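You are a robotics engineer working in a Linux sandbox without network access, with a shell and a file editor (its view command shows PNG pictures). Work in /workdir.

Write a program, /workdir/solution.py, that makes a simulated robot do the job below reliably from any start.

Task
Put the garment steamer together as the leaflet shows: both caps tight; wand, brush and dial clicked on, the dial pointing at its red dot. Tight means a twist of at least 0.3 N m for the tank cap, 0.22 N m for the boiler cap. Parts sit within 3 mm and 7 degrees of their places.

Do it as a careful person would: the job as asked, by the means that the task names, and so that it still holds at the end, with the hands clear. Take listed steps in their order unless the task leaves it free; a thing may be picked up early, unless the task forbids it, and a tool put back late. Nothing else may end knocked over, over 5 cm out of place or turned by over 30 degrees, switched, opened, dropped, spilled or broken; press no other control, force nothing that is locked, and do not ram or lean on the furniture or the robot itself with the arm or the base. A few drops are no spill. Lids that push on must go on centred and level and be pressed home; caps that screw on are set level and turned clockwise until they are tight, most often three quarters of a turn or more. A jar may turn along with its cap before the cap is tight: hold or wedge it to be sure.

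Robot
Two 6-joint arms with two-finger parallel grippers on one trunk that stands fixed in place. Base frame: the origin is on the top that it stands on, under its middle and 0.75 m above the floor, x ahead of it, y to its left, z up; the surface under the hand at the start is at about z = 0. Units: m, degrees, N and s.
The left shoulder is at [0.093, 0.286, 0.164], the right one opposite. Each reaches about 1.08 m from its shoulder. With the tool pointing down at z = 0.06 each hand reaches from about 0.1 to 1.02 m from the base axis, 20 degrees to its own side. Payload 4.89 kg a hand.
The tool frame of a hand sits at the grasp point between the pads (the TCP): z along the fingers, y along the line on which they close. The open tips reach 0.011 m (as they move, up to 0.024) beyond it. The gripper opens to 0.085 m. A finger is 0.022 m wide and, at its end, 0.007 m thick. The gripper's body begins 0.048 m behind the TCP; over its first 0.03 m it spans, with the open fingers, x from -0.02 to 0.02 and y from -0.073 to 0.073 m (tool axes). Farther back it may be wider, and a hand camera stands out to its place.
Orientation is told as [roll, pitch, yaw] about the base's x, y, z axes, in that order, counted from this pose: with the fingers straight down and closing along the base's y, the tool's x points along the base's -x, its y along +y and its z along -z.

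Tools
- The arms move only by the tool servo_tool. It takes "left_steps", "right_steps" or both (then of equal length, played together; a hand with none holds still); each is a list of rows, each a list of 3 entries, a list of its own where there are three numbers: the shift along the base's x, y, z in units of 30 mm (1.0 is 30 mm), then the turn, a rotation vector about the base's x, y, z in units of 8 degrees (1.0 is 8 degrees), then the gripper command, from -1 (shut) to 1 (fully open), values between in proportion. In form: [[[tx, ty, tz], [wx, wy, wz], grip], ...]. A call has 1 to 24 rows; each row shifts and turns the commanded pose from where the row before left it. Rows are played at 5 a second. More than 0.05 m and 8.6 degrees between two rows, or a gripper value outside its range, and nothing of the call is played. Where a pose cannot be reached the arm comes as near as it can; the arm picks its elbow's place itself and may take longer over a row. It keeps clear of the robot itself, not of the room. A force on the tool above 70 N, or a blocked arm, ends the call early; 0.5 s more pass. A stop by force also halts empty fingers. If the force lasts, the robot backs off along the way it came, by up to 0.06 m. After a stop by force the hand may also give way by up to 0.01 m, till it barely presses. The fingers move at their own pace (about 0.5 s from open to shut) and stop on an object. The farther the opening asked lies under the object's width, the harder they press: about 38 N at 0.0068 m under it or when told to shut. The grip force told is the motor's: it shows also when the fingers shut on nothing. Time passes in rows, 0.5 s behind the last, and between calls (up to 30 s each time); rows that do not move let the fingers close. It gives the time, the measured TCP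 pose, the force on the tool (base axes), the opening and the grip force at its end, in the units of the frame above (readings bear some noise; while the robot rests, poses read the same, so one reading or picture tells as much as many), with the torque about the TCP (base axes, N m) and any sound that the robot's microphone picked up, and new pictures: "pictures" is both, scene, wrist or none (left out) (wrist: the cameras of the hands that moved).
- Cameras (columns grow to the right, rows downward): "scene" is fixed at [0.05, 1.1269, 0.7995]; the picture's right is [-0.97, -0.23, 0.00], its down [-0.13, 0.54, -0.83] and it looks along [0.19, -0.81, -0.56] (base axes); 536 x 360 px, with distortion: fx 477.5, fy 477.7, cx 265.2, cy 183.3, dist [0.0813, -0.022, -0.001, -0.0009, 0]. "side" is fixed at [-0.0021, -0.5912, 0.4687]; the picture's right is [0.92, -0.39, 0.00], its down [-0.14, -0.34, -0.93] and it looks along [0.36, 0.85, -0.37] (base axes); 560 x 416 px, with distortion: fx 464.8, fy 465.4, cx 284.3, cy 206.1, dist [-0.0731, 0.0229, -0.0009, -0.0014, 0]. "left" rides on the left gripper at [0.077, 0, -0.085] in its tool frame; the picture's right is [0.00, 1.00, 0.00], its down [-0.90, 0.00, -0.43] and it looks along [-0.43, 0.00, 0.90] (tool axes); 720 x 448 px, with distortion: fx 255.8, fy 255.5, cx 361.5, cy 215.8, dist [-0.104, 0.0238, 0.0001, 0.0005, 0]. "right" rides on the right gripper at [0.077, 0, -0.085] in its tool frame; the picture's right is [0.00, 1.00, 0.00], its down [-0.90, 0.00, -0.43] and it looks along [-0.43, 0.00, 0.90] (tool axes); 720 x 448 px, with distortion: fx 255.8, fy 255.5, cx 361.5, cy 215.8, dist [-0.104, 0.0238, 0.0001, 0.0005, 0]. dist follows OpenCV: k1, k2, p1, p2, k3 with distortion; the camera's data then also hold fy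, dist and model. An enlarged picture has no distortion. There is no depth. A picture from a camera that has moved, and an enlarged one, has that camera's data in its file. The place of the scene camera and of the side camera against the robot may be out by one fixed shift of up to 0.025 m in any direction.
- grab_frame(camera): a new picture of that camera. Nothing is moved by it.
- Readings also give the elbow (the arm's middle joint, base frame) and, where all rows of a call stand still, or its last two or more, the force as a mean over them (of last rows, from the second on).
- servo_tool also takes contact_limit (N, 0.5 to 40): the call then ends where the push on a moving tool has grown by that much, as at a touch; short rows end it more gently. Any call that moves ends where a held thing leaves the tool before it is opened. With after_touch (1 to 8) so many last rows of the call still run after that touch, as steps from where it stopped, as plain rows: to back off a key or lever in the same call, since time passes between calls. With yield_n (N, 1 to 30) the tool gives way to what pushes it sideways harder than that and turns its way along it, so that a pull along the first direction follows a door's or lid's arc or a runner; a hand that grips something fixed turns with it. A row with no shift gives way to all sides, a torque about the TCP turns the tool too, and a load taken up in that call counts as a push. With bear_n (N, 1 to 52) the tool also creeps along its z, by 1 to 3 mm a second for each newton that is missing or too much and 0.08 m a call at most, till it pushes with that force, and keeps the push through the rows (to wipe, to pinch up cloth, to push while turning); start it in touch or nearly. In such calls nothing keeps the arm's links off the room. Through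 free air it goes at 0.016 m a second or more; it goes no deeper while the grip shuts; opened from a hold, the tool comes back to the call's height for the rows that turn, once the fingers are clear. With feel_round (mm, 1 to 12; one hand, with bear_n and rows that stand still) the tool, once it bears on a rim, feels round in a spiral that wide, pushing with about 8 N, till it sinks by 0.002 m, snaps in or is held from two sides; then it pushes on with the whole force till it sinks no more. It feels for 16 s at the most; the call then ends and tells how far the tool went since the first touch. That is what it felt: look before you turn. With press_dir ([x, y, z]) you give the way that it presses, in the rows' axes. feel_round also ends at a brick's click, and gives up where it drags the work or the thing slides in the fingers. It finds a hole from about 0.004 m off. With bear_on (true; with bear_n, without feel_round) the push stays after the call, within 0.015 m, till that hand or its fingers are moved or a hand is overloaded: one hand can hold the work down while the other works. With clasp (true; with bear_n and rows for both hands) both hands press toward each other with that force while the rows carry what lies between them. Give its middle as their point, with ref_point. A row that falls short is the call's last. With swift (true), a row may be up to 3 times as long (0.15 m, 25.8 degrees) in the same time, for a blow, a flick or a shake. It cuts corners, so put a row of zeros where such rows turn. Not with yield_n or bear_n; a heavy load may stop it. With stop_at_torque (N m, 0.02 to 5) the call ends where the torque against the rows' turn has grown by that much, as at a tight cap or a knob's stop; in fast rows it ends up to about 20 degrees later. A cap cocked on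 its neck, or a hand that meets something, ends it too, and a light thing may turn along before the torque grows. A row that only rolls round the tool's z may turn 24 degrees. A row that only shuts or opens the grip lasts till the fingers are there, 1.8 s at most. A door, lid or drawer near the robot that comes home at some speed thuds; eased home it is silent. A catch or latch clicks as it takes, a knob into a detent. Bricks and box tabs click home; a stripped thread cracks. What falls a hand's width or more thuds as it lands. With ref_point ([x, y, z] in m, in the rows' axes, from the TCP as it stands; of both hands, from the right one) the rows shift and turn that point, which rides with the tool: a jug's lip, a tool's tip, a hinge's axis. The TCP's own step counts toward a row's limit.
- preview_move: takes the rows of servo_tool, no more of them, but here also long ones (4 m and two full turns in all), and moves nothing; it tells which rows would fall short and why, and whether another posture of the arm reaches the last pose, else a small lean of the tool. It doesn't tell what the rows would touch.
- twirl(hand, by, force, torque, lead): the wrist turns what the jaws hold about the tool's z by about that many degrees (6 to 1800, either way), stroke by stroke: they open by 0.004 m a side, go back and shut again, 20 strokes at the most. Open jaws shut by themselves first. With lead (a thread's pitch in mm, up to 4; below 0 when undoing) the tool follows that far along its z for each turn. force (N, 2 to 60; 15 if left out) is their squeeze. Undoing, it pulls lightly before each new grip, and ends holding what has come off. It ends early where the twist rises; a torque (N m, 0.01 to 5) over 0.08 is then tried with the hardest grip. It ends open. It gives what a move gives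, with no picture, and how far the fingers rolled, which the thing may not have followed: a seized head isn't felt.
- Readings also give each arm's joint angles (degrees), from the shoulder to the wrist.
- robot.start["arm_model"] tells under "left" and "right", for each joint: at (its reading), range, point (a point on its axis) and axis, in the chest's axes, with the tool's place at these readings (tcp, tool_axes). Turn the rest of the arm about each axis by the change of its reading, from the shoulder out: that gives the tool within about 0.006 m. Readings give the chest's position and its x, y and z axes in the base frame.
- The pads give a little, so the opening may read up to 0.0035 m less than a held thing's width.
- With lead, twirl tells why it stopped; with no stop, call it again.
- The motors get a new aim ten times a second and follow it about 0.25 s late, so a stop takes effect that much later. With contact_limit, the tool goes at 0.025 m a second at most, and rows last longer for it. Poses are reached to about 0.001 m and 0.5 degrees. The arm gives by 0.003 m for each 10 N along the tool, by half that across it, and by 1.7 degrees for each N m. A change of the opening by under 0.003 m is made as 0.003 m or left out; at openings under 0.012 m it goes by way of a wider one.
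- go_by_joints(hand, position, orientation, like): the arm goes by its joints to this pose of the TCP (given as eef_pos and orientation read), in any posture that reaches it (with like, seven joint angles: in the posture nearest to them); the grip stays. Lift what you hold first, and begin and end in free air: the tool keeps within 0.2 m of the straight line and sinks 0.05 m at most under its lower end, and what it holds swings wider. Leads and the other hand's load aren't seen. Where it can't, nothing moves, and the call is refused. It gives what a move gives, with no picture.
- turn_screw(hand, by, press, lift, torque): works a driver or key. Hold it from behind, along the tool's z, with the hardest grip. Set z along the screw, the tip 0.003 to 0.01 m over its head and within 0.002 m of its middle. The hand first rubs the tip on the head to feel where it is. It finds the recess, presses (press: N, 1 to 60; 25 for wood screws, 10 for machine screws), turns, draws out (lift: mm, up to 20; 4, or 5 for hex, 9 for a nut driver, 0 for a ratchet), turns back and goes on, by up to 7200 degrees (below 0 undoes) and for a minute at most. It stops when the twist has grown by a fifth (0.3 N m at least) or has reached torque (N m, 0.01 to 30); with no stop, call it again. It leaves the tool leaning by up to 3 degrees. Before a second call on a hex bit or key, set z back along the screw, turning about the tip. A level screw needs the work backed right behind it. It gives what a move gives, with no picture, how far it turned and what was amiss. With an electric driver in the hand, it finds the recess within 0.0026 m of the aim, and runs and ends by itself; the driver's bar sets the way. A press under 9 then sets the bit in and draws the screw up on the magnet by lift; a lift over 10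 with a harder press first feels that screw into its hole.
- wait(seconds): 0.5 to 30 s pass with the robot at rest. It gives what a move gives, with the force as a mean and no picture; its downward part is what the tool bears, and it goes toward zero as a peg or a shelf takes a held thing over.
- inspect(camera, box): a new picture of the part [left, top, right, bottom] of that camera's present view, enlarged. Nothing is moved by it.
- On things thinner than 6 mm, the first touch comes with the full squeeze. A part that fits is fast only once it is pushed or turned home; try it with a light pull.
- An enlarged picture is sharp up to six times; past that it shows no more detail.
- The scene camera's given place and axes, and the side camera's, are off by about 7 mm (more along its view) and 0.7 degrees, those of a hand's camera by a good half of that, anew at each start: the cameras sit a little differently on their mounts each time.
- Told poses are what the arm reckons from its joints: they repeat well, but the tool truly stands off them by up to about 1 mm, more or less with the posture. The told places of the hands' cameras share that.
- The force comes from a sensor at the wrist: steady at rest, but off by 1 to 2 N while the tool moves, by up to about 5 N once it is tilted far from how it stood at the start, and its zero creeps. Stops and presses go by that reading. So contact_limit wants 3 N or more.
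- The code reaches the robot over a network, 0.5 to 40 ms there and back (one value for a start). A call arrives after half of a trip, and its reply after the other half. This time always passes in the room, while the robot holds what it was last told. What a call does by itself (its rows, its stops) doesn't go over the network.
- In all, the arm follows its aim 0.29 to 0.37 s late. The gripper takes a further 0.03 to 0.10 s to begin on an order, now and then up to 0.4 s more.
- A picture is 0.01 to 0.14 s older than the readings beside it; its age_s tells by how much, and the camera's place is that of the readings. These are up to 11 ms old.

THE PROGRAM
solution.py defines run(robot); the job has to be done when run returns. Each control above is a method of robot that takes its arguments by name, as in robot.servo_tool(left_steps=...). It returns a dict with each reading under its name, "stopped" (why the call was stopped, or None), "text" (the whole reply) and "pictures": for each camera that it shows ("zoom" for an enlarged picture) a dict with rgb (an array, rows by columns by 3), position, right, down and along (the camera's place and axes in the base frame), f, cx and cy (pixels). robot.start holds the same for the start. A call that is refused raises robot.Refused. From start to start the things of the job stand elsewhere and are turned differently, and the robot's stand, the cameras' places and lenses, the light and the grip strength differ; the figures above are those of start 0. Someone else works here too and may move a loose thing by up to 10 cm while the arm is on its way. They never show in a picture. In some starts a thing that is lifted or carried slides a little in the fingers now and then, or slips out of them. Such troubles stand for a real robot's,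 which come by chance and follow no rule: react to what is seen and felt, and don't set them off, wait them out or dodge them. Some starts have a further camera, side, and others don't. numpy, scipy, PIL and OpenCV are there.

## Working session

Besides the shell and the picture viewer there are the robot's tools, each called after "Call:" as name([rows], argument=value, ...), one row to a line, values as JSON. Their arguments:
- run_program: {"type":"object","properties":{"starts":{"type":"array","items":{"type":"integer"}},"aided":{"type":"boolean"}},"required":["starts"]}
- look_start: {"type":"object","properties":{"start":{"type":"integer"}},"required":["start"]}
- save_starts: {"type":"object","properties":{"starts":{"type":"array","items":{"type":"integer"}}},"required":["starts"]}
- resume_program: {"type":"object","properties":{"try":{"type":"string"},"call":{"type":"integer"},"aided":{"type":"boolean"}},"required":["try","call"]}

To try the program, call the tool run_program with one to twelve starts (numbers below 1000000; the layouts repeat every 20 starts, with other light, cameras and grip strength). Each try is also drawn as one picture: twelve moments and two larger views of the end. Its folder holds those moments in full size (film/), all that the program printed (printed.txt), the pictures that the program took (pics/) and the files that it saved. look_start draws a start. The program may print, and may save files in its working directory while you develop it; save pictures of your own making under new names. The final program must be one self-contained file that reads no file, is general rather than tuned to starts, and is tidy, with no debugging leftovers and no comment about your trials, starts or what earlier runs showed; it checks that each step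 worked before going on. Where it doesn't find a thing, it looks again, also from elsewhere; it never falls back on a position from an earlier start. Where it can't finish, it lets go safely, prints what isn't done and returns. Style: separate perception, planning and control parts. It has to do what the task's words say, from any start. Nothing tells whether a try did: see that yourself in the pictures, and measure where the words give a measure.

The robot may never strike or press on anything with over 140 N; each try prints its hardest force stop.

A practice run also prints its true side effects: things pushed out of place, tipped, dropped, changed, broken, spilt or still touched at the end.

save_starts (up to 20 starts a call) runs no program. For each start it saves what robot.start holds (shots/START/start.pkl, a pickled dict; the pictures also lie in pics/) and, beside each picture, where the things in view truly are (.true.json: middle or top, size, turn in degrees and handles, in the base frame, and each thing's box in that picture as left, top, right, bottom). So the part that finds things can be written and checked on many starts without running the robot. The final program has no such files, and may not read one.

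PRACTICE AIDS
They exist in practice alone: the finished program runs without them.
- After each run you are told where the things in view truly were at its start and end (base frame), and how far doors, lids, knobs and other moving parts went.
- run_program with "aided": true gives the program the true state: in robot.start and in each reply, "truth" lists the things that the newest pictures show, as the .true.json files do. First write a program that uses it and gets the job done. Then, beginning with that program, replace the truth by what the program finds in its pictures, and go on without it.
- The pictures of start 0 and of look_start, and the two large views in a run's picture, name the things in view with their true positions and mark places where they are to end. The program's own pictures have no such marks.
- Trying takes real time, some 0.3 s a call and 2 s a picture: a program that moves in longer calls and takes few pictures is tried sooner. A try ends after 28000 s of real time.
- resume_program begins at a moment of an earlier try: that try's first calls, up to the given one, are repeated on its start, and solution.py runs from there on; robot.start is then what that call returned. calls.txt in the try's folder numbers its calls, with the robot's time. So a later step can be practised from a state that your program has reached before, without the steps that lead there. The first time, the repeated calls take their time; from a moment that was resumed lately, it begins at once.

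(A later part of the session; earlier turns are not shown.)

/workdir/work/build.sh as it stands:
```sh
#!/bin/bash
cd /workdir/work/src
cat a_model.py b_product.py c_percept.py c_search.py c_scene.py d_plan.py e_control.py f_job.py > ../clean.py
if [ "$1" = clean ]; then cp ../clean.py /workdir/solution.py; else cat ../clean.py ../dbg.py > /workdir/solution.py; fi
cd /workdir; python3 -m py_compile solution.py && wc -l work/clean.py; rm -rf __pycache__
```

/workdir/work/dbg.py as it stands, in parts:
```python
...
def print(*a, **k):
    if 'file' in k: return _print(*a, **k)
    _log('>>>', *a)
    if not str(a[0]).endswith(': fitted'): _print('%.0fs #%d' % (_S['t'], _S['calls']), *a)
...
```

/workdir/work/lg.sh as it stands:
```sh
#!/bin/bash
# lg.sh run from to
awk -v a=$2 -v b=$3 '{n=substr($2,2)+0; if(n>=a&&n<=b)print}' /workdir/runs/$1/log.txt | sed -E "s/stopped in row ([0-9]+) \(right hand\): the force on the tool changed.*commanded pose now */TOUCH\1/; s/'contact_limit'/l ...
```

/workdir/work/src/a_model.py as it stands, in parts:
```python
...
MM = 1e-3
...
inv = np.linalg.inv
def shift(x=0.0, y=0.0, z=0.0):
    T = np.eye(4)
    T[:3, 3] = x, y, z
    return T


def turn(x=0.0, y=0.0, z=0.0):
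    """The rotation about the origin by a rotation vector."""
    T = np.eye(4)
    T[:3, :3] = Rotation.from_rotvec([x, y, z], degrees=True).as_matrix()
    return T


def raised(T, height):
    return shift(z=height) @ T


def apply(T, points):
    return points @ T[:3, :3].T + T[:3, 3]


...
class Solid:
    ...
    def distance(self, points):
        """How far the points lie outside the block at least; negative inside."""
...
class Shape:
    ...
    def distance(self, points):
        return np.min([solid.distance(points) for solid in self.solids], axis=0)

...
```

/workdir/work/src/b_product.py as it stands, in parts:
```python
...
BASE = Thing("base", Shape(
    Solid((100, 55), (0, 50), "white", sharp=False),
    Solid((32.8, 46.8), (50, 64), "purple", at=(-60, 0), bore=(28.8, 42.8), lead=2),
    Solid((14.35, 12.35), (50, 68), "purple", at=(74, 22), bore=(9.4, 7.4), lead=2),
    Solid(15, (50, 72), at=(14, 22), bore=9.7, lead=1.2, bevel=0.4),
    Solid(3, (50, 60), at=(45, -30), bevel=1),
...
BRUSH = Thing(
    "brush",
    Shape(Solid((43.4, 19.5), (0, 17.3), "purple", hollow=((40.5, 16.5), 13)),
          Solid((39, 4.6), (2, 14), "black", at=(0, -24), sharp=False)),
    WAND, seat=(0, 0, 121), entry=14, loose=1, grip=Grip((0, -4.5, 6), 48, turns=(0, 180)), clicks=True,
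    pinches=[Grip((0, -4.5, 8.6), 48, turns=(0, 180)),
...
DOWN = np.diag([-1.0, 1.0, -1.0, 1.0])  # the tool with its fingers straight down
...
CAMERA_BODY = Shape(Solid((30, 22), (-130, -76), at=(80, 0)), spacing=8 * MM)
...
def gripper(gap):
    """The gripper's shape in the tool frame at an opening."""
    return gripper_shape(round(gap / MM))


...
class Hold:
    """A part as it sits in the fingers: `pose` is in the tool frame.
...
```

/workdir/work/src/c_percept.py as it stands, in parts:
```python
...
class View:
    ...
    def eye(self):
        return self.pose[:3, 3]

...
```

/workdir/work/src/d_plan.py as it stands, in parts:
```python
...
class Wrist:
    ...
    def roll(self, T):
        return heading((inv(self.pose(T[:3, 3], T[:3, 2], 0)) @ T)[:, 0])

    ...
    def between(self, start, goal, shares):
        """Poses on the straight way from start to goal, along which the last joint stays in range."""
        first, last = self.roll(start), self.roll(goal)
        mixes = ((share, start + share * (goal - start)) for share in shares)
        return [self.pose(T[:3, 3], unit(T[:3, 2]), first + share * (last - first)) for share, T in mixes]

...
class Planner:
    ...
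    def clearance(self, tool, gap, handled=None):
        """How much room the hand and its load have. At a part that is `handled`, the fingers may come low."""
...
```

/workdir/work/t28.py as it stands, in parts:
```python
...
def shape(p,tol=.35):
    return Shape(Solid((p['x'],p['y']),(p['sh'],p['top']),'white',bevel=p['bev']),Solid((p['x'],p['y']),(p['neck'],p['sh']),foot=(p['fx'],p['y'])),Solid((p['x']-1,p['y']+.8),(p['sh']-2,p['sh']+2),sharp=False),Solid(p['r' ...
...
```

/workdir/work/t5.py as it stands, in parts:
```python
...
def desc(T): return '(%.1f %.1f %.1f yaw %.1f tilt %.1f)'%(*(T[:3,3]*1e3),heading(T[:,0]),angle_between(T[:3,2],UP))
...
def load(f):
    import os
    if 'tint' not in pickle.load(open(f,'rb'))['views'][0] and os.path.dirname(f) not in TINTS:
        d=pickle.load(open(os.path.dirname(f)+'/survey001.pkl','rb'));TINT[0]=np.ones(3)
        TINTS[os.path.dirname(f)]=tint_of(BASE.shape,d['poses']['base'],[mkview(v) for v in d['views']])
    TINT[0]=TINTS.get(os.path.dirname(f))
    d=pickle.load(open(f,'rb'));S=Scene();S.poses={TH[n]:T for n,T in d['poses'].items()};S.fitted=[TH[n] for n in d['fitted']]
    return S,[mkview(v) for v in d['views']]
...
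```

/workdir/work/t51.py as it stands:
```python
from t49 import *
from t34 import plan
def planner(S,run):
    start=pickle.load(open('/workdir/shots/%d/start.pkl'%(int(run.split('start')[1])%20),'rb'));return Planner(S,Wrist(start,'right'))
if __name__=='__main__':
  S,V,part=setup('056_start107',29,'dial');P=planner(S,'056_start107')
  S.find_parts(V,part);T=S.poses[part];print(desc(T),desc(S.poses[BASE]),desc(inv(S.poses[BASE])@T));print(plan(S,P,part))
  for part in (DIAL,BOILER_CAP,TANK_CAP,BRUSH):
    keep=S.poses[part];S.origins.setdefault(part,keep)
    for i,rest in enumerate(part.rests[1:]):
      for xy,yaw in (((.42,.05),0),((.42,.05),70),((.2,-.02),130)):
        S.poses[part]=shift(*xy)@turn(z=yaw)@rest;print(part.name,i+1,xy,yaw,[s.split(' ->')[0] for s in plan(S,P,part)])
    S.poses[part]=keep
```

View /tmp/m.png

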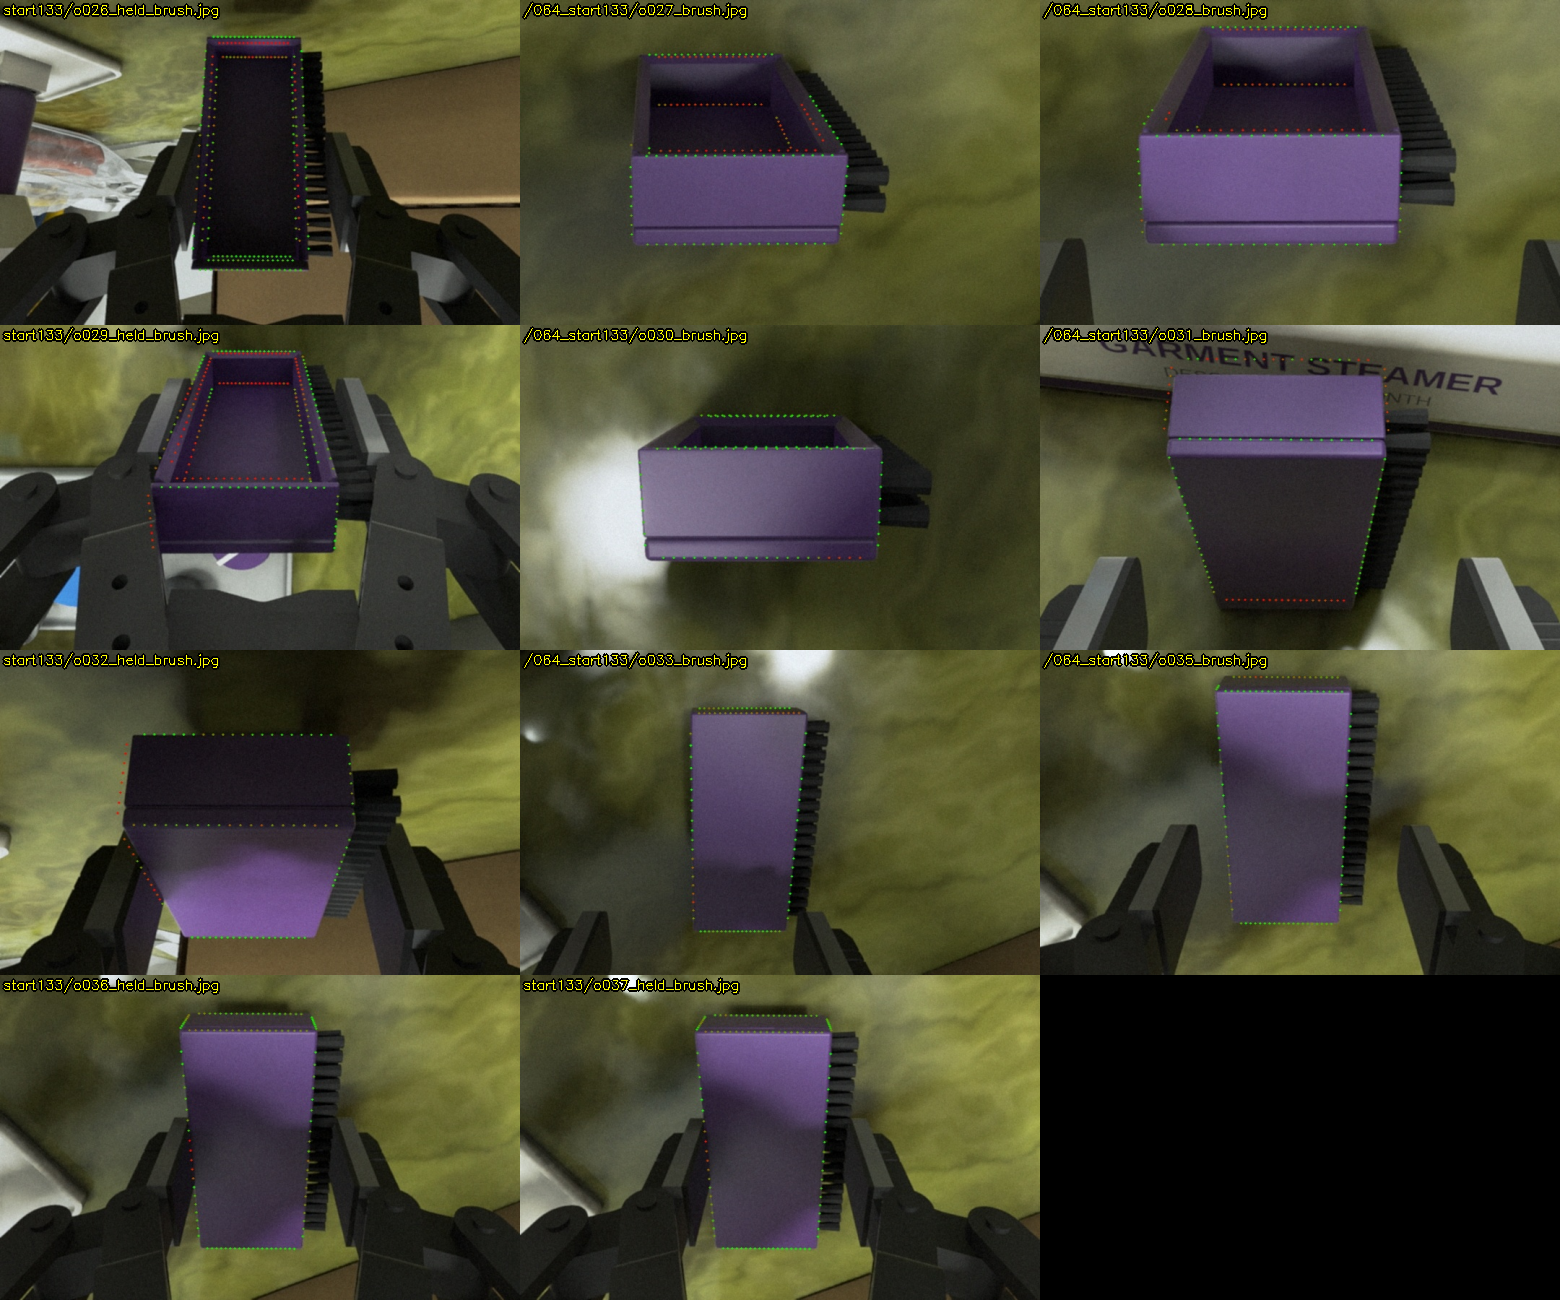

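```bash
cd /workdir/work; cat > t59.py <<'EOF'
from t51 import *
S,V=load('../runs/064_start133/c031.pkl');P=planner(S,'064_start133');W=P.wrist
def pose(p,o): return shift(*np.array(p)*MM)@turn(z=o[2])@turn(y=o[1])@turn(x=o[0])@DOWN
T=shift(.2042,.1826,.047)@turn(z=-118.8)
T=S.poses.pop(BRUSH);print(desc(T))
g=pose([200.7,208.5,60.1],[0,53.8,90.4]);S.load=Hold(BRUSH,BRUSH.pinches[0],inv(g)@T,np.eye(4))
a=pose([200.7,208.1,84.9],[0,53.7,90.3]);b=pose([439.6,105.3,85.0],[-.3,-36.6,-29.6]);gap=48*MM
print('needed',[P.clearance(raised(x,.5),gap)*1e3 for x in(a,b)],W.roll(a),W.roll(b))
B=S.poses[BASE]
for s,t in zip(np.linspace(0,1,21),W.between(a,b,np.linspace(0,1,21))):
    d=lambda pts:BASE.shape.distance(apply(inv(B),pts)).min()*1e3
    print('%.2f'%s,desc(t),'clear %.1f'%(P.clearance(t,gap)*1e3),'load %.1f grip %.1f cam %.1f'%(d(apply(t@S.load.pose,BRUSH.shape.skin)),d(apply(t,gripper(gap).skin)),d(apply(t,CAMERA_BODY.skin))))
EOF
python3 t59.py; cat src/e_control.py
```

```text
(203.7 182.8 43.4 yaw -118.9 tilt 90.0)
needed [np.float64(190.0047435430949), np.float64(54.180061975080626)] -11.620513061560999 83.53971412691563
0.00 (200.7 208.1 84.9 yaw -89.7 tilt 126.3) clear 14.8 load 41.9 grip 41.5 cam 106.2
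0.05 (212.6 203.0 84.9 yaw -98.8 tilt 127.6) clear 12.8 load 38.7 grip 39.2 cam 104.6
0.10 (224.6 197.8 84.9 yaw -107.0 tilt 129.0) clear 11.3 load 35.8 grip 37.2 cam 102.4
0.15 (236.5 192.7 84.9 yaw -114.1 tilt 130.3) clear 10.3 load 33.0 grip 35.4 cam 99.8
0.20 (248.5 187.5 84.9 yaw -120.4 tilt 131.7) clear 9.7 load 29.9 grip 33.5 cam 96.6
0.25 (260.4 182.4 84.9 yaw -125.7 tilt 133.0) clear 9.7 load 26.4 grip 31.8 cam 92.9
0.30 (272.4 177.3 84.9 yaw -130.4 tilt 134.3) clear 9.9 load 22.9 grip 27.9 cam 88.9
0.35 (284.3 172.1 84.9 yaw -134.6 tilt 135.5) clear 10.3 load 20.0 grip 24.6 cam 84.5
0.40 (296.3 167.0 84.9 yaw -138.5 tilt 136.7) clear 11.3 load 17.5 grip 23.2 cam 80.0
0.45 (308.2 161.8 84.9 yaw -142.3 tilt 137.8) clear 13.0 load 16.6 grip 24.5 cam 75.3
0.50 (320.2 156.7 85.0 yaw -146.0 tilt 138.8) clear 15.2 load 16.0 grip 27.0 cam 70.6
0.55 (332.1 151.6 85.0 yaw -149.8 tilt 139.7) clear 16.2 load 16.2 grip 26.6 cam 66.1
0.60 (344.0 146.4 85.0 yaw -153.8 tilt 140.6) clear 15.6 load 15.6 grip 28.9 cam 57.0
0.65 (356.0 141.3 85.0 yaw -158.2 tilt 141.3) clear 18.2 load 18.2 grip 36.1 cam 47.0
0.70 (367.9 136.1 85.0 yaw -163.2 tilt 142.0) clear 28.7 load 31.9 grip 40.2 cam 37.9
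0.75 (379.9 131.0 85.0 yaw -168.9 tilt 142.5) clear 32.8 load 45.9 grip 44.6 cam 34.6
0.80 (391.8 125.9 85.0 yaw -175.3 tilt 142.9) clear 32.5 load 60.0 grip 51.2 cam 32.5
0.85 (403.8 120.7 85.0 yaw 177.3 tilt 143.2) clear 28.1 load 71.0 grip 58.4 cam 28.1
0.90 (415.7 115.6 85.0 yaw 169.0 tilt 143.4) clear 25.6 load 82.5 grip 58.6 cam 25.6
0.95 (427.7 110.4 85.0 yaw 159.9 tilt 143.4) clear 27.5 load 94.5 grip 59.7 cam 27.5
1.00 (439.6 105.3 85.0 yaw 150.4 tilt 143.4) clear 30.5 load 106.8 grip 66.0 cam 30.5


# ------------------------------------------------------------------------------------------------
# Control
# ------------------------------------------------------------------------------------------------

class Arm:
    """One arm: its `pose` as measured, and its `aim`, from which the rows of a move are counted."""

    def __init__(self, robot, side):
        self.robot, self.side = robot, side
        self.wrist = Wrist(robot.start, side)
        self.opening, self.clicked = FULL_GAP, False
        self._read(robot.start)

    def _read(self, reply):
        self.pose = shift(*reply[f"{self.side}_eef_pos"])
        self.pose[:3, :3] = Rotation.from_euler("xyz", reply[f"{self.side}_orientation"], degrees=True).as_matrix()
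        self.pose = self.aim = self.pose @ DOWN
        self.gap, self.gripping = reply[f"{self.side}_finger_gap"], reply[f"{self.side}_gripper_force"] > 0.6
        self.stopped, self.text = reply["stopped"], reply["text"]
        self.slipped = "left the tool" in self.text
        self.clicked |= any(line.startswith("heard") and ("snap" in line or "click" in line)
                            for line in self.text.splitlines())

    def _call(self, control, **arguments):
        try:
            self._read(control(**arguments))
        except self.robot.Refused as refusal:
            raise Trouble(str(refusal)) from refusal

    def _play(self, steps, goal=None, **options):
        """Plays steps, each a shift and a rotation vector, until they end at `goal` or are stopped."""
        grip = float(np.clip(2 * self.opening / FULL_GAP - 1, -1, 1))
        rows = [[(step[:3] / 0.03).tolist(), (step[3:] / 8).tolist(), grip] for step in steps]
        for first in range(0, len(rows), 24):
            self._call(self.robot.servo_tool, **{f"{self.side}_steps": rows[first:first + 24]}, **options)
            if self.stopped:
                return
        if goal is not None:
            self.aim = goal

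    def _steps(self, goal, stride, ramp_rows):
        """The fewest steps to the goal that are short enough, with gentle ends."""
        for count in itertools.count(1):
            sizes = np.minimum(np.minimum(np.arange(count) + 1, count - np.arange(count)), ramp_rows)
            poses = [self.aim, *self.wrist.between(self.aim, goal, np.cumsum(sizes) / sizes.sum())]
            steps = np.array([np.r_[(b - a)[:3, 3], rotation_vector(b @ inv(a))] for a, b in zip(poses, poses[1:])])
            longest, widest = np.linalg.norm(steps.reshape(-1, 2, 3), axis=2).max(0)
            if longest <= stride and widest < 8.4:
                return steps

    def move(self, goal, stride=45 * MM):
        far = np.linalg.norm((goal - self.aim)[:2, 3]) > 0.02
        self._play(self._steps(goal, stride, 2), goal)
        if self.stopped:
            raise Trouble(self.stopped)
        if np.linalg.norm((goal - self.pose)[:3, 3]) > 15 * MM:
            self.aim = self.pose
            raise Trouble("the arm fell short of its aim")
        if far:  # The joints' scatter averages out; a lasting offset is taken up by degrees.
            self.aim = self.wrist.between(goal, self.pose, [0.3])[0]

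    def lift(self, height, stride=45 * MM):
        self.move(raised(self.aim, height), stride)

    def probe(self, goal, force, stride=4 * MM):
        """Moves until the goal is reached or something pushes back; tells whether something did."""
        self._play(self._steps(goal, stride, 1), goal, contact_limit=force)
        if self.stopped and "as much as was asked" not in self.stopped:
            raise Trouble(self.stopped)
        return bool(self.stopped)

    def feel_in(self, force):
        self._play([np.zeros(6)] * 2, bear_n=force, feel_round=4, press_dir=[0, 0, -1])

    def set_opening(self, opening):
        if abs(opening - self.opening) > MM:
            self.opening = opening
            self._play([np.zeros(6)], self.aim)

    def start_thread(self, angle):
        """Turns clockwise under a light push."""
        self._play([np.r_[0, 0, 0, 12 * self.pose[:3, 2]]] * int(angle / 12), bear_n=6, stop_at_torque=0.15)

    def tighten(self, twist, pitch):
        """Screws on, stroke by stroke; tells whether the twist was reached."""
        self._call(self.robot.twirl, hand=self.side, by=1200, force=25, torque=twist, lead=pitch)
        self.opening = self.gap
        return "rose to the torque" in self.text


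class Camera:
    """The hand camera, with the corrections that its told place and its colours need."""

    def __init__(self, robot, arm):
        self.robot, self.arm = robot, arm
        self.mount, self.tint = np.eye(4), np.ones(3)
        self.wide = View(robot.start["pictures"][arm.side], self.mount, self.tint, None)
        self.on_tool = inv(arm.pose) @ self.wide.pose

    def view(self, points, load):
        """An enlarged picture that holds the points, or else all that lies before the fingers."""
        size = np.array(self.wide.rgb.shape[1::-1])
        low, high = np.array([0.19, 0]) * size, np.array([0.81, 0.62]) * size
        if points is not None:
            self.wide.pose = self.arm.pose @ self.on_tool
            uv = np.clip(self.wide.pixels(points), 0, size)
            low, high = uv.min(0), uv.max(0)
        half = size / 2 * np.clip(((high - low) / size).max(), 1 / 6, 0.8)
        middle = np.clip((low + high) / 2, half, size - half)
        box = [int(v) for v in (*(middle - half), *(middle + half))]
        picture = self.robot.inspect(camera=self.arm.side, box=box)["pictures"]["zoom"]
        held = [(load.part.shape, self.arm.pose @ load.pose)] if load else []
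        return View(picture, self.mount, self.tint, [(gripper(self.arm.gap), self.arm.pose), *held])
```

```bash
cd /workdir; ls -d runs/*start133; for d in runs/*start133; do echo $d; grep -E "find_base|host base" $d/log.txt | cut -c1-120 | head -5; done; grep -lE "host base False" runs/0[3-6]*/log.txt | wc -l;  for f in $(grep -lE "host base False" runs/0[4-6]*/log.txt); do echo $f; grep -E "find_base" $f | cut -c1-90 | head -3; done | head -60
```

```text
runs/044_start133
runs/064_start133
runs/044_start133
  22.1 #18 find_base True (195.8 83.5 0.0 yaw 172.6 tilt 0.0)
  73.8 #42 host base True (194.6 83.4 0.3 yaw 172.6 tilt 0.0) [0.78] o5 
  77.7 #47 host base True (194.6 83.4 0.6 yaw 172.6 tilt 0.0) [0.76, 0.79] o7 
  86.0 #52 host base True (194.7 83.4 0.6 yaw 172.5 tilt 0.0) [0.8] o8 
 105.5 #70 host base True (194.4 83.8 0.4 yaw 172.6 tilt 0.0) [0.85] o13 
runs/064_start133
  22.4 #18 find_base True (195.7 82.8 0.0 yaw 172.5 tilt 0.0)
3
runs/056_start101/log.txt
  21.7 #18 find_base True (319.9 97.1 0.0 yaw 71.3 tilt 0.0)
 157.1 #84 find_base True (380.5 84.9 0.0 yaw 70.4 tilt 0.0)
```

```bash
cd /workdir; grep -E "host base" runs/044_start133/log.txt | cut -c1-90 | tail -3; grep -lE "host base False" runs/0*/log.txt; work/lg.sh 056_start101 40 85 170 | head -70
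```

```text
 445.6 #224 host base True (191.9 82.2 0.0 yaw 170.1 tilt 0.0) [0.84] o68 
 448.7 #228 host base True (191.9 82.2 0.1 yaw 170.1 tilt 0.0) [0.84, 0.75] o70 
 464.9 #238 host base True (191.6 81.8 0.4 yaw 170.1 tilt 0.0) [0.73] o71 
runs/036_start108/log.txt
runs/036_start110/log.txt
runs/056_start101/log.txt
 76.5 #40 . servo 1 [240.1,221.4,117.4] [0.1,-0.1,-153.2] F [-0.5,0.2,0.1] Tz 0.02 gap 16.8 0.1 
 77.5 #41 . servo 1 [240.1,221.4,117.4] [0.1,-0.1,-153.2] F [-0.5,0.2,0.3] Tz 0.02 gap 5.6 0.1 
 77.5 #41 >>> DROPPED limescale trap (240.4 221.4 47.8 yaw -3.2 tilt 0.1)
 77.5 #41 >>> limescale trap: it is not properly in the fingers
 80.0 #42 . servo 9 {lim: 10} [240.0,220.9,156.9] [0.1,-0.1,-153.2] F [-0.4,-0.3,-0.4] Tz -0.01 gap 5.6 0.0 
 81.5 #43 . servo 4 [240.0,220.8,280.3] [0.1,0.0,-153.2] F [-0.2,-0.2,-0.6] Tz -0.01 gap 5.6 0.0 
 87.0 #44 . servo 24 [296.2,258.6,279.9] [0.0,0.2,12.1] F [-0.3,-0.7,0.3] Tz 0.01 gap 5.6 0.1 
 88.0 #45 . servo 2 [299.9,260.7,279.5] [-0.1,0.2,-0.1] F [-0.8,-0.7,0.0] Tz 0.02 gap 5.6 0.1 
 89.6 #47 . servo 4 [400.1,260.0,279.9] [-0.1,0.3,0.0] F [-0.6,-0.4,-0.3] Tz 0.01 gap 5.6 0.1 
 91.3 #49 . servo 5 [400.1,80.3,279.5] [0.0,-0.3,-0.1] F [-0.4,0.0,-0.3] Tz 0.01 gap 5.6 0.1 
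 92.8 #51 . servo 4 [299.8,81.2,280.0] [-0.1,0.0,-0.1] F [0.0,-0.8,-0.2] Tz 0.01 gap 5.6 0.1 
 94.5 #53 . servo 5 [299.9,-99.2,279.6] [0.2,0.3,0.0] F [-0.5,0.3,-0.2] Tz 0.0 gap 5.6 0.1 
 96.0 #55 . servo 4 [400.2,-99.9,280.0] [0.0,-0.1,0.0] F [-0.5,-0.5,-0.1] Tz 0.0 gap 5.6 0.0 
 96.0 #56 survey 4 missing: []
 96.0 #56 found limescale trap (240.4 221.2 0.2 yaw 0.0 tilt 0.0) 0.64
 128.4 #57 . servo 9 [288.9,249.4,279.7] [0.0,0.1,30.2] F [-0.7,-0.8,0.2] Tz 0.03 gap 5.6 0.1 
 130.1 #58 . servo 5 [290.1,249.9,110.0] [0.1,0.1,30.2] F [-0.5,-0.2,-0.2] Tz 0.02 gap 5.6 0.0 
 130.1 #59 confirm limescale trap True (240.7 221.4 0.4 yaw 0.0 tilt 0.0) [0.88] o5 
 131.5 #60 . servo 1 [290.0,249.9,110.3] [-0.1,-0.4,30.2] F [-0.7,-0.5,0.0] Tz 0.02 gap 25.6 0.1 
 132.6 #61 . servo 2 [240.1,221.2,110.3] [-0.1,-0.5,30.1] F [-0.4,-0.1,-0.4] Tz 0.02 gap 25.6 0.0 
 133.4 #62 . servo 1 [240.4,221.4,92.1] [0.2,0.1,30.2] F [-0.2,-0.3,-0.2] Tz 0.02 gap 25.6 0.0 
 133.4 #63 confirm limescale trap True (240.7 221.5 0.2 yaw -0.0 tilt 0.0) [0.87,0.82] o6 
 135.2 #64 . servo 5 {lim: 6} [240.6,221.3,70.5] [0.2,0.0,30.2] F [-0.8,-0.2,0.2] Tz 0.02 gap 25.6 0.0 
 136.3 #65 . servo 1 [240.6,221.3,70.6] [0.2,0.0,30.2] F [-0.6,-0.3,0.8] Tz 0.02 gap 14.0 27.6 
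 138.1 #66 . servo 6 {lim: 10} [240.6,221.9,95.3] [0.2,0.0,30.2] F [-0.5,0.4,-0.4] Tz -0.01 gap 14.0 28.0 
 139.9 #67 . servo 4 [240.7,222.0,157.5] [0.2,0.0,30.1] F [-0.5,0.2,-1.0] Tz 0.01 gap 14.0 28.3 
 142.0 #68 . servo 7 [376.8,152.0,157.5] [0.0,0.0,21.4] F [-0.7,0.2,-0.1] Tz 0.0 gap 14.0 28.4 
 142.8 #69 . servo 1 [376.8,151.2,147.4] [0.0,0.0,21.4] F [-0.2,-0.1,0.3] Tz 0.01 gap 14.0 28.1 
 142.8 #71 load limescale trap 0.69 moved [-0.2,-0.3,0.0] rot [0.0,-0.0,-0.0] depth 9.1 (377.2 151.1 77.0 yaw -8.6 tilt 0.0) o7 
 142.8 #71 host base False (321.7 103.1 0.0 yaw 71.3 tilt 0.0) [0.05] o8 
 145.7 #72 . servo 6 [377.0,151.2,280.8] [0.0,0.0,21.4] F [-0.5,-0.5,-0.4] Tz -0.01 gap 14.0 27.5 
 147.6 #73 . servo 6 [299.8,260.1,280.7] [-0.1,0.3,0.0] F [-0.2,-1.0,-0.1] Tz 0.0 gap 14.0 28.2 
 149.3 #75 . servo 5 [400.3,259.9,280.3] [-0.1,-0.1,0.0] F [-0.7,0.0,-0.3] Tz 0.0 gap 14.0 27.5 
 151.4 #77 . servo 7 [400.2,80.3,280.2] [-0.1,0.0,0.0] F [-0.6,0.1,-0.5] Tz 0.01 gap 14.0 27.6 
 153.1 #79 . servo 5 [299.8,80.6,280.3] [-0.1,0.0,0.0] F [-0.4,-0.2,-0.1] Tz 0.01 gap 14.0 28.2 
 155.4 #81 . servo 8 [300.5,-100.3,280.3] [-0.2,0.1,0.2] F [-0.6,0.7,-0.4] Tz 0.02 gap 14.0 27.5 
 157.1 #83 . servo 5 [401.2,-99.8,280.0] [0.3,0.1,-0.3] F [-0.7,-0.1,-0.5] Tz 0.0 gap 14.0 27.9 
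 157.1 #84 find_base True (380.5 84.9 0.0 yaw 70.4 tilt 0.0)
 157.1 #84 survey 9 missing: ['limescale trap']
 166.3 #85 . servo 9 [435.7,132.2,279.9] [0.2,0.0,20.2] F [-0.2,-0.1,-0.2] Tz 0.01 gap 14.0 28.1 
```

```bash
cd /workdir; work/build.sh; grep -c _quick solution.py; awk 'length>120' work/clean.py; cp -r work/src work/src_v13
```

```text
1876 work/clean.py
0
```

Call:
run_program(starts=[155,156,157,158,159,160,161,162,163,164,165,166])

```text
start 155: the program ran to its end; ended at 483 s after 263 calls; force stops 0; side effects: none; picture: runs/065_start155/film.png
truly, at the start (base frame, m): steamer base middle [0.273, 0.082, 0.036], turned -167.0 degrees; limescale trap middle [0.245, 0.328, 0.032], turned -90.0 degrees; seal ring middle [0.221, -0.087, 0.008], turned -89.0 degrees; water tank middle [0.415, 0.3, 0.045], turned -90.0 degrees; filter cartridge middle [0.33, 0.326, 0.039], turned -90.0 degrees; boiler cap middle [0.288, -0.098, 0.022], turned 6.0 degrees; steam dial middle [0.211, 0.282, 0.012], turned -140.0 degrees; tank cap middle [0.285, 0.28, 0.02], turned -90.0 degrees; steam wand middle [0.429, -0.082, 0.072], turned -89.0 degrees; fabric brush middle [0.361, -0.084, 0.013], turned -89.0 degrees; front flap middle [0.575, 0.523, 0.379], turned to 0.0 degrees (shut 0.0, open 90.0); front flap middle [0.57, 0.533, 0.295], turned to 0.0 degrees (shut 0.0, open 90.0); front flap middle [0.569, 0.506, 0.462], turned to 0.0 degrees (shut 0.0, open 90.0); steamer leaflet middle [0.69, 0.108, 0.3], turned -90.0 degrees; dust flap middle [0.73, -0.003, 0.132], turned to 0.0 degrees (shut 0.0, open 60.0); front flap middle [0.572, 0.537, 0.211], turned to 0.0 degrees (shut 0.0, open 90.0)
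truly, at the end (base frame, m): steamer base middle [0.27, 0.085, 0.036], turned -174.0 degrees; limescale trap middle [0.257, 0.061, 0.06], turned -117.0 degrees; seal ring middle [0.259, 0.061, 0.054], turned -93.0 degrees; water tank middle [0.329, 0.091, 0.091], turned -173.0 degrees; filter cartridge middle [0.329, 0.091, 0.112], turned -104.0 degrees; boiler cap middle [0.258, 0.061, 0.075], turned 12.0 degrees; steam dial middle [0.222, 0.11, 0.059], turned -174.0 degrees; tank cap middle [0.329, 0.091, 0.137], turned -158.0 degrees; steam wand middle [0.198, 0.055, 0.118], turned -174.0 degrees; fabric brush middle [0.198, 0.06, 0.18], turned -174.0 degrees; wand tray middle [0.329, -0.085, 0.011], turned -89.0 degrees; tank tray middle [0.325, 0.3, 0.012], turned -90.0 degrees; front flap middle [0.579, 0.165, 0.127], turned to 0.0 degrees (shut 0.0, open 90.0)
truly, parts that move: front flap turns from 0 (shut) to 90 (open) degrees: 0 at the start, 0 to 0 on the way, 0 at the end; front flap turns from 0 (shut) to 90 (open) degrees: 0 at the start, 0 to 0 on the way, 0 at the end; front flap turns from 0 (shut) to 90 (open) degrees: 0 at the start, 0 to 0 on the way, 0 at the end; dust flap turns from 0 (shut) to 60 (open) degrees: 0 at the start, 0 to 0 on the way, 0 at the end; front flap turns from 0 (shut) to 90 (open) degrees: 0 at the start, 0 to 0 on the way, 0 at the end; front flap turns from 0 (shut) to 90 (open) degrees: 0 at the start, 0 to 0 on the way, 0 at the end; front flap turns from 0 (shut) to 90 (open) degrees: 0 at the start, 0 to 0 on the way, 0 at the end; front flap turns from 0 (shut) to 90 (open) degrees: 0 at the start, 0 to 0 on the way, 0 at the end
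482s #263 The steamer is put together.

start 156: the program ran to its end; ended at 583 s after 321 calls; force stops 0; side effects: none; picture: runs/065_start156/film.png
truly, at the start (base frame, m): steamer base middle [0.234, 0.106, 0.036], turned -76.0 degrees; limescale trap middle [0.245, 0.328, 0.032], turned -90.0 degrees; seal ring middle [0.217, -0.1, 0.008], turned -90.0 degrees; water tank middle [0.415, 0.3, 0.045], turned -90.0 degrees; filter cartridge middle [0.33, 0.326, 0.039], turned -90.0 degrees; boiler cap middle [0.289, -0.1, 0.022], turned -90.0 degrees; steam dial middle [0.211, 0.282, 0.012], turned -140.0 degrees; tank cap middle [0.285, 0.28, 0.02], turned -90.0 degrees; steam wand middle [0.425, -0.1, 0.072], turned -90.0 degrees; fabric brush middle [0.357, -0.1, 0.013], turned -90.0 degrees; steamer leaflet middle [0.682, 0.107, 0.3], turned -90.0 degrees; front flap middle [0.575, 0.523, 0.379], turned to 0.0 degrees (shut 0.0, open 90.0); front flap middle [0.569, 0.506, 0.462], turned to 0.0 degrees (shut 0.0, open 90.0); front flap middle [0.57, 0.533, 0.295], turned to 0.0 degrees (shut 0.0, open 90.0); front flap middle [0.572, 0.164, 0.127], turned to 0.0 degrees (shut 0.0, open 90.0); front flap middle [0.572, 0.537, 0.211], turned to 0.0 degrees (shut 0.0, open 90.0)
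truly, at the end (base frame, m): steamer base middle [0.233, 0.105, 0.036], turned -79.0 degrees; limescale trap middle [0.257, 0.095, 0.06], turned -109.0 degrees; seal ring middle [0.257, 0.095, 0.054], turned -149.0 degrees; water tank middle [0.221, 0.164, 0.091], turned -78.0 degrees; filter cartridge middle [0.222, 0.162, 0.112], turned -87.0 degrees; boiler cap middle [0.257, 0.095, 0.075], turned -58.0 degrees; steam dial middle [0.212, 0.055, 0.059], turned -78.0 degrees; tank cap middle [0.221, 0.164, 0.137], turned -134.0 degrees; steam wand middle [0.269, 0.037, 0.118], turned -78.0 degrees; fabric brush middle [0.265, 0.036, 0.18], turned -79.0 degrees; wand tray middle [0.325, -0.1, 0.011], turned -90.0 degrees; front flap middle [0.572, 0.164, 0.127], turned to 0.0 degrees (shut 0.0, open 90.0); tank tray middle [0.325, 0.3, 0.012], turned -90.0 degrees; front flap middle [0.565, 0.166, 0.043], turned to 0.0 degrees (shut 0.0, open 90.0); steamer leaflet middle [0.682, 0.107, 0.3], turned -90.0 degrees
truly, parts that move: front flap turns from 0 (shut) to 90 (open) degrees: 0 at the start, 0 to 0 on the way, 0 at the end; front flap turns from 0 (shut) to 90 (open) degrees: 0 at the start, 0 to 0 on the way, 0 at the end; front flap turns from 0 (shut) to 90 (open) degrees: 0 at the start, 0 to 0 on the way, 0 at the end; front flap turns from 0 (shut) to 90 (open) degrees: 0 at the start, 0 to 0 on the way, 0 at the end; front flap turns from 0 (shut) to 90 (open) degrees: 0 at the start, 0 to 0 on the way, 0 at the end; front flap turns from 0 (shut) to 90 (open) degrees: 0 at the start, 0 to 0 on the way, 0 at the end; front flap turns from 0 (shut) to 90 (open) degrees: 0 at the start, 0 to 0 on the way, 0 at the end; dust flap turns from 0 (shut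) to 60 (open) degrees: 0 at the start, 0 to 0 on the way, 0 at the end
476s #257 brush: it does not lie as it seemed to
582s #321 The steamer is put together.

start 157: the program ran to its end; ended at 592 s after 315 calls; force stops 0; side effects: none; picture: runs/065_start157/film.png
truly, at the start (base frame, m): steamer base middle [0.263, 0.032, 0.036], turned 173.0 degrees; limescale trap middle [0.245, 0.278, 0.032], turned -90.0 degrees; seal ring middle [0.224, -0.135, 0.008], turned -90.0 degrees; water tank middle [0.415, 0.25, 0.045], turned -90.0 degrees; filter cartridge middle [0.33, 0.276, 0.039], turned -90.0 degrees; boiler cap middle [0.296, -0.135, 0.022], turned -90.0 degrees; steam dial middle [0.211, 0.232, 0.012], turned -140.0 degrees; tank cap middle [0.285, 0.23, 0.02], turned -90.0 degrees; steam wand middle [0.432, -0.134, 0.072], turned -90.0 degrees; fabric brush middle [0.364, -0.135, 0.013], turned -90.0 degrees; front flap middle [0.57, 0.483, 0.295], turned to 0.0 degrees (shut 0.0, open 90.0); front flap middle [0.575, 0.473, 0.379], turned to 0.0 degrees (shut 0.0, open 90.0); front flap middle [0.572, 0.487, 0.211], turned to 0.0 degrees (shut 0.0, open 90.0); front flap middle [0.569, 0.456, 0.462], turned to 0.0 degrees (shut 0.0, open 90.0); front flap middle [0.578, 0.49, 0.127], turned to 0.0 degrees (shut 0.0, open 90.0); dust flap middle [0.722, -0.055, 0.132], turned to 0.0 degrees (shut 0.0, open 60.0)
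truly, at the end (base frame, m): steamer base middle [0.266, 0.028, 0.036], turned 170.0 degrees; limescale trap middle [0.248, 0.01, 0.06], turned -110.0 degrees; seal ring middle [0.248, 0.008, 0.054], turned -79.0 degrees; water tank middle [0.325, 0.019, 0.091], turned 172.0 degrees; filter cartridge middle [0.324, 0.018, 0.112], turned -109.0 degrees; boiler cap middle [0.248, 0.009, 0.075], turned -43.0 degrees; steam dial middle [0.226, 0.065, 0.059], turned 170.0 degrees; tank cap middle [0.325, 0.019, 0.137], turned -144.0 degrees; steam wand middle [0.189, 0.019, 0.118], turned 170.0 degrees; fabric brush middle [0.19, 0.023, 0.18], turned 170.0 degrees; wand tray middle [0.332, -0.135, 0.011], turned -90.0 degrees; tank tray middle [0.325, 0.25, 0.012], turned -90.0 degrees; front flap middle [0.57, 0.112, 0.127], turned to 0.0 degrees (shut 0.0, open 90.0)
truly, parts that move: front flap turns from 0 (shut) to 90 (open) degrees: 0 at the start, 0 to 0 on the way, 0 at the end; front flap turns from 0 (shut) to 90 (open) degrees: 0 at the start, 0 to 0 on the way, 0 at the end; front flap turns from 0 (shut) to 90 (open) degrees: 0 at the start, 0 to 0 on the way, 0 at the end; front flap turns from 0 (shut) to 90 (open) degrees: 0 at the start, 0 to 0 on the way, 0 at the end; front flap turns from 0 (shut) to 90 (open) degrees: 0 at the start, 0 to 0 on the way, 0 at the end; dust flap turns from 0 (shut) to 60 (open) degrees: 0 at the start, 0 to 0 on the way, 0 at the end; mailer box lid turns from 0 (shut) to 112 (open) degrees: -0 at the start, -0 to -0 on the way, -0 at the end; front flap turns from 0 (shut) to 90 (open) degrees: 0 at the start, 0 to 0 on the way, 0 at the end
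486s #253 brush: stopped in row 6 (right hand): the held thing left the tool; the commanded pose is now the measured one
592s #315 The steamer is put together.

start 158: the program ran to its end; ended at 215 s after 154 calls; force stops 0; side effects: none; picture: runs/065_start158/film.png
truly, at the start (base frame, m): steamer base middle [0.311, 0.165, 0.036], turned -172.0 degrees; limescale trap middle [0.245, 0.328, 0.032], turned -90.0 degrees; seal ring middle [0.279, -0.052, 0.009], turned -30.0 degrees; water tank middle [0.415, 0.3, 0.045], turned -90.0 degrees; filter cartridge middle [0.33, 0.326, 0.039], turned -90.0 degrees; boiler cap middle [0.288, -0.12, 0.022], turned 0.0 degrees; steam dial middle [0.211, 0.282, 0.012], turned -140.0 degrees; tank cap middle [0.285, 0.28, 0.02], turned -90.0 degrees; steam wand middle [0.425, -0.1, 0.072], turned -90.0 degrees; fabric brush middle [0.357, -0.1, 0.013], turned -90.0 degrees; front flap middle [0.57, 0.533, 0.295], turned to 0.0 degrees (shut 0.0, open 90.0); front flap middle [0.575, 0.523, 0.379], turned to 0.0 degrees (shut 0.0, open 90.0); front flap middle [0.572, 0.537, 0.211], turned to 0.0 degrees (shut 0.0, open 90.0); front flap middle [0.569, 0.506, 0.462], turned to 0.0 degrees (shut 0.0, open 90.0); front flap middle [0.578, 0.54, 0.127], turned to 0.0 degrees (shut 0.0, open 90.0); steamer leaflet middle [0.69, 0.108, 0.3], turned -90.0 degrees
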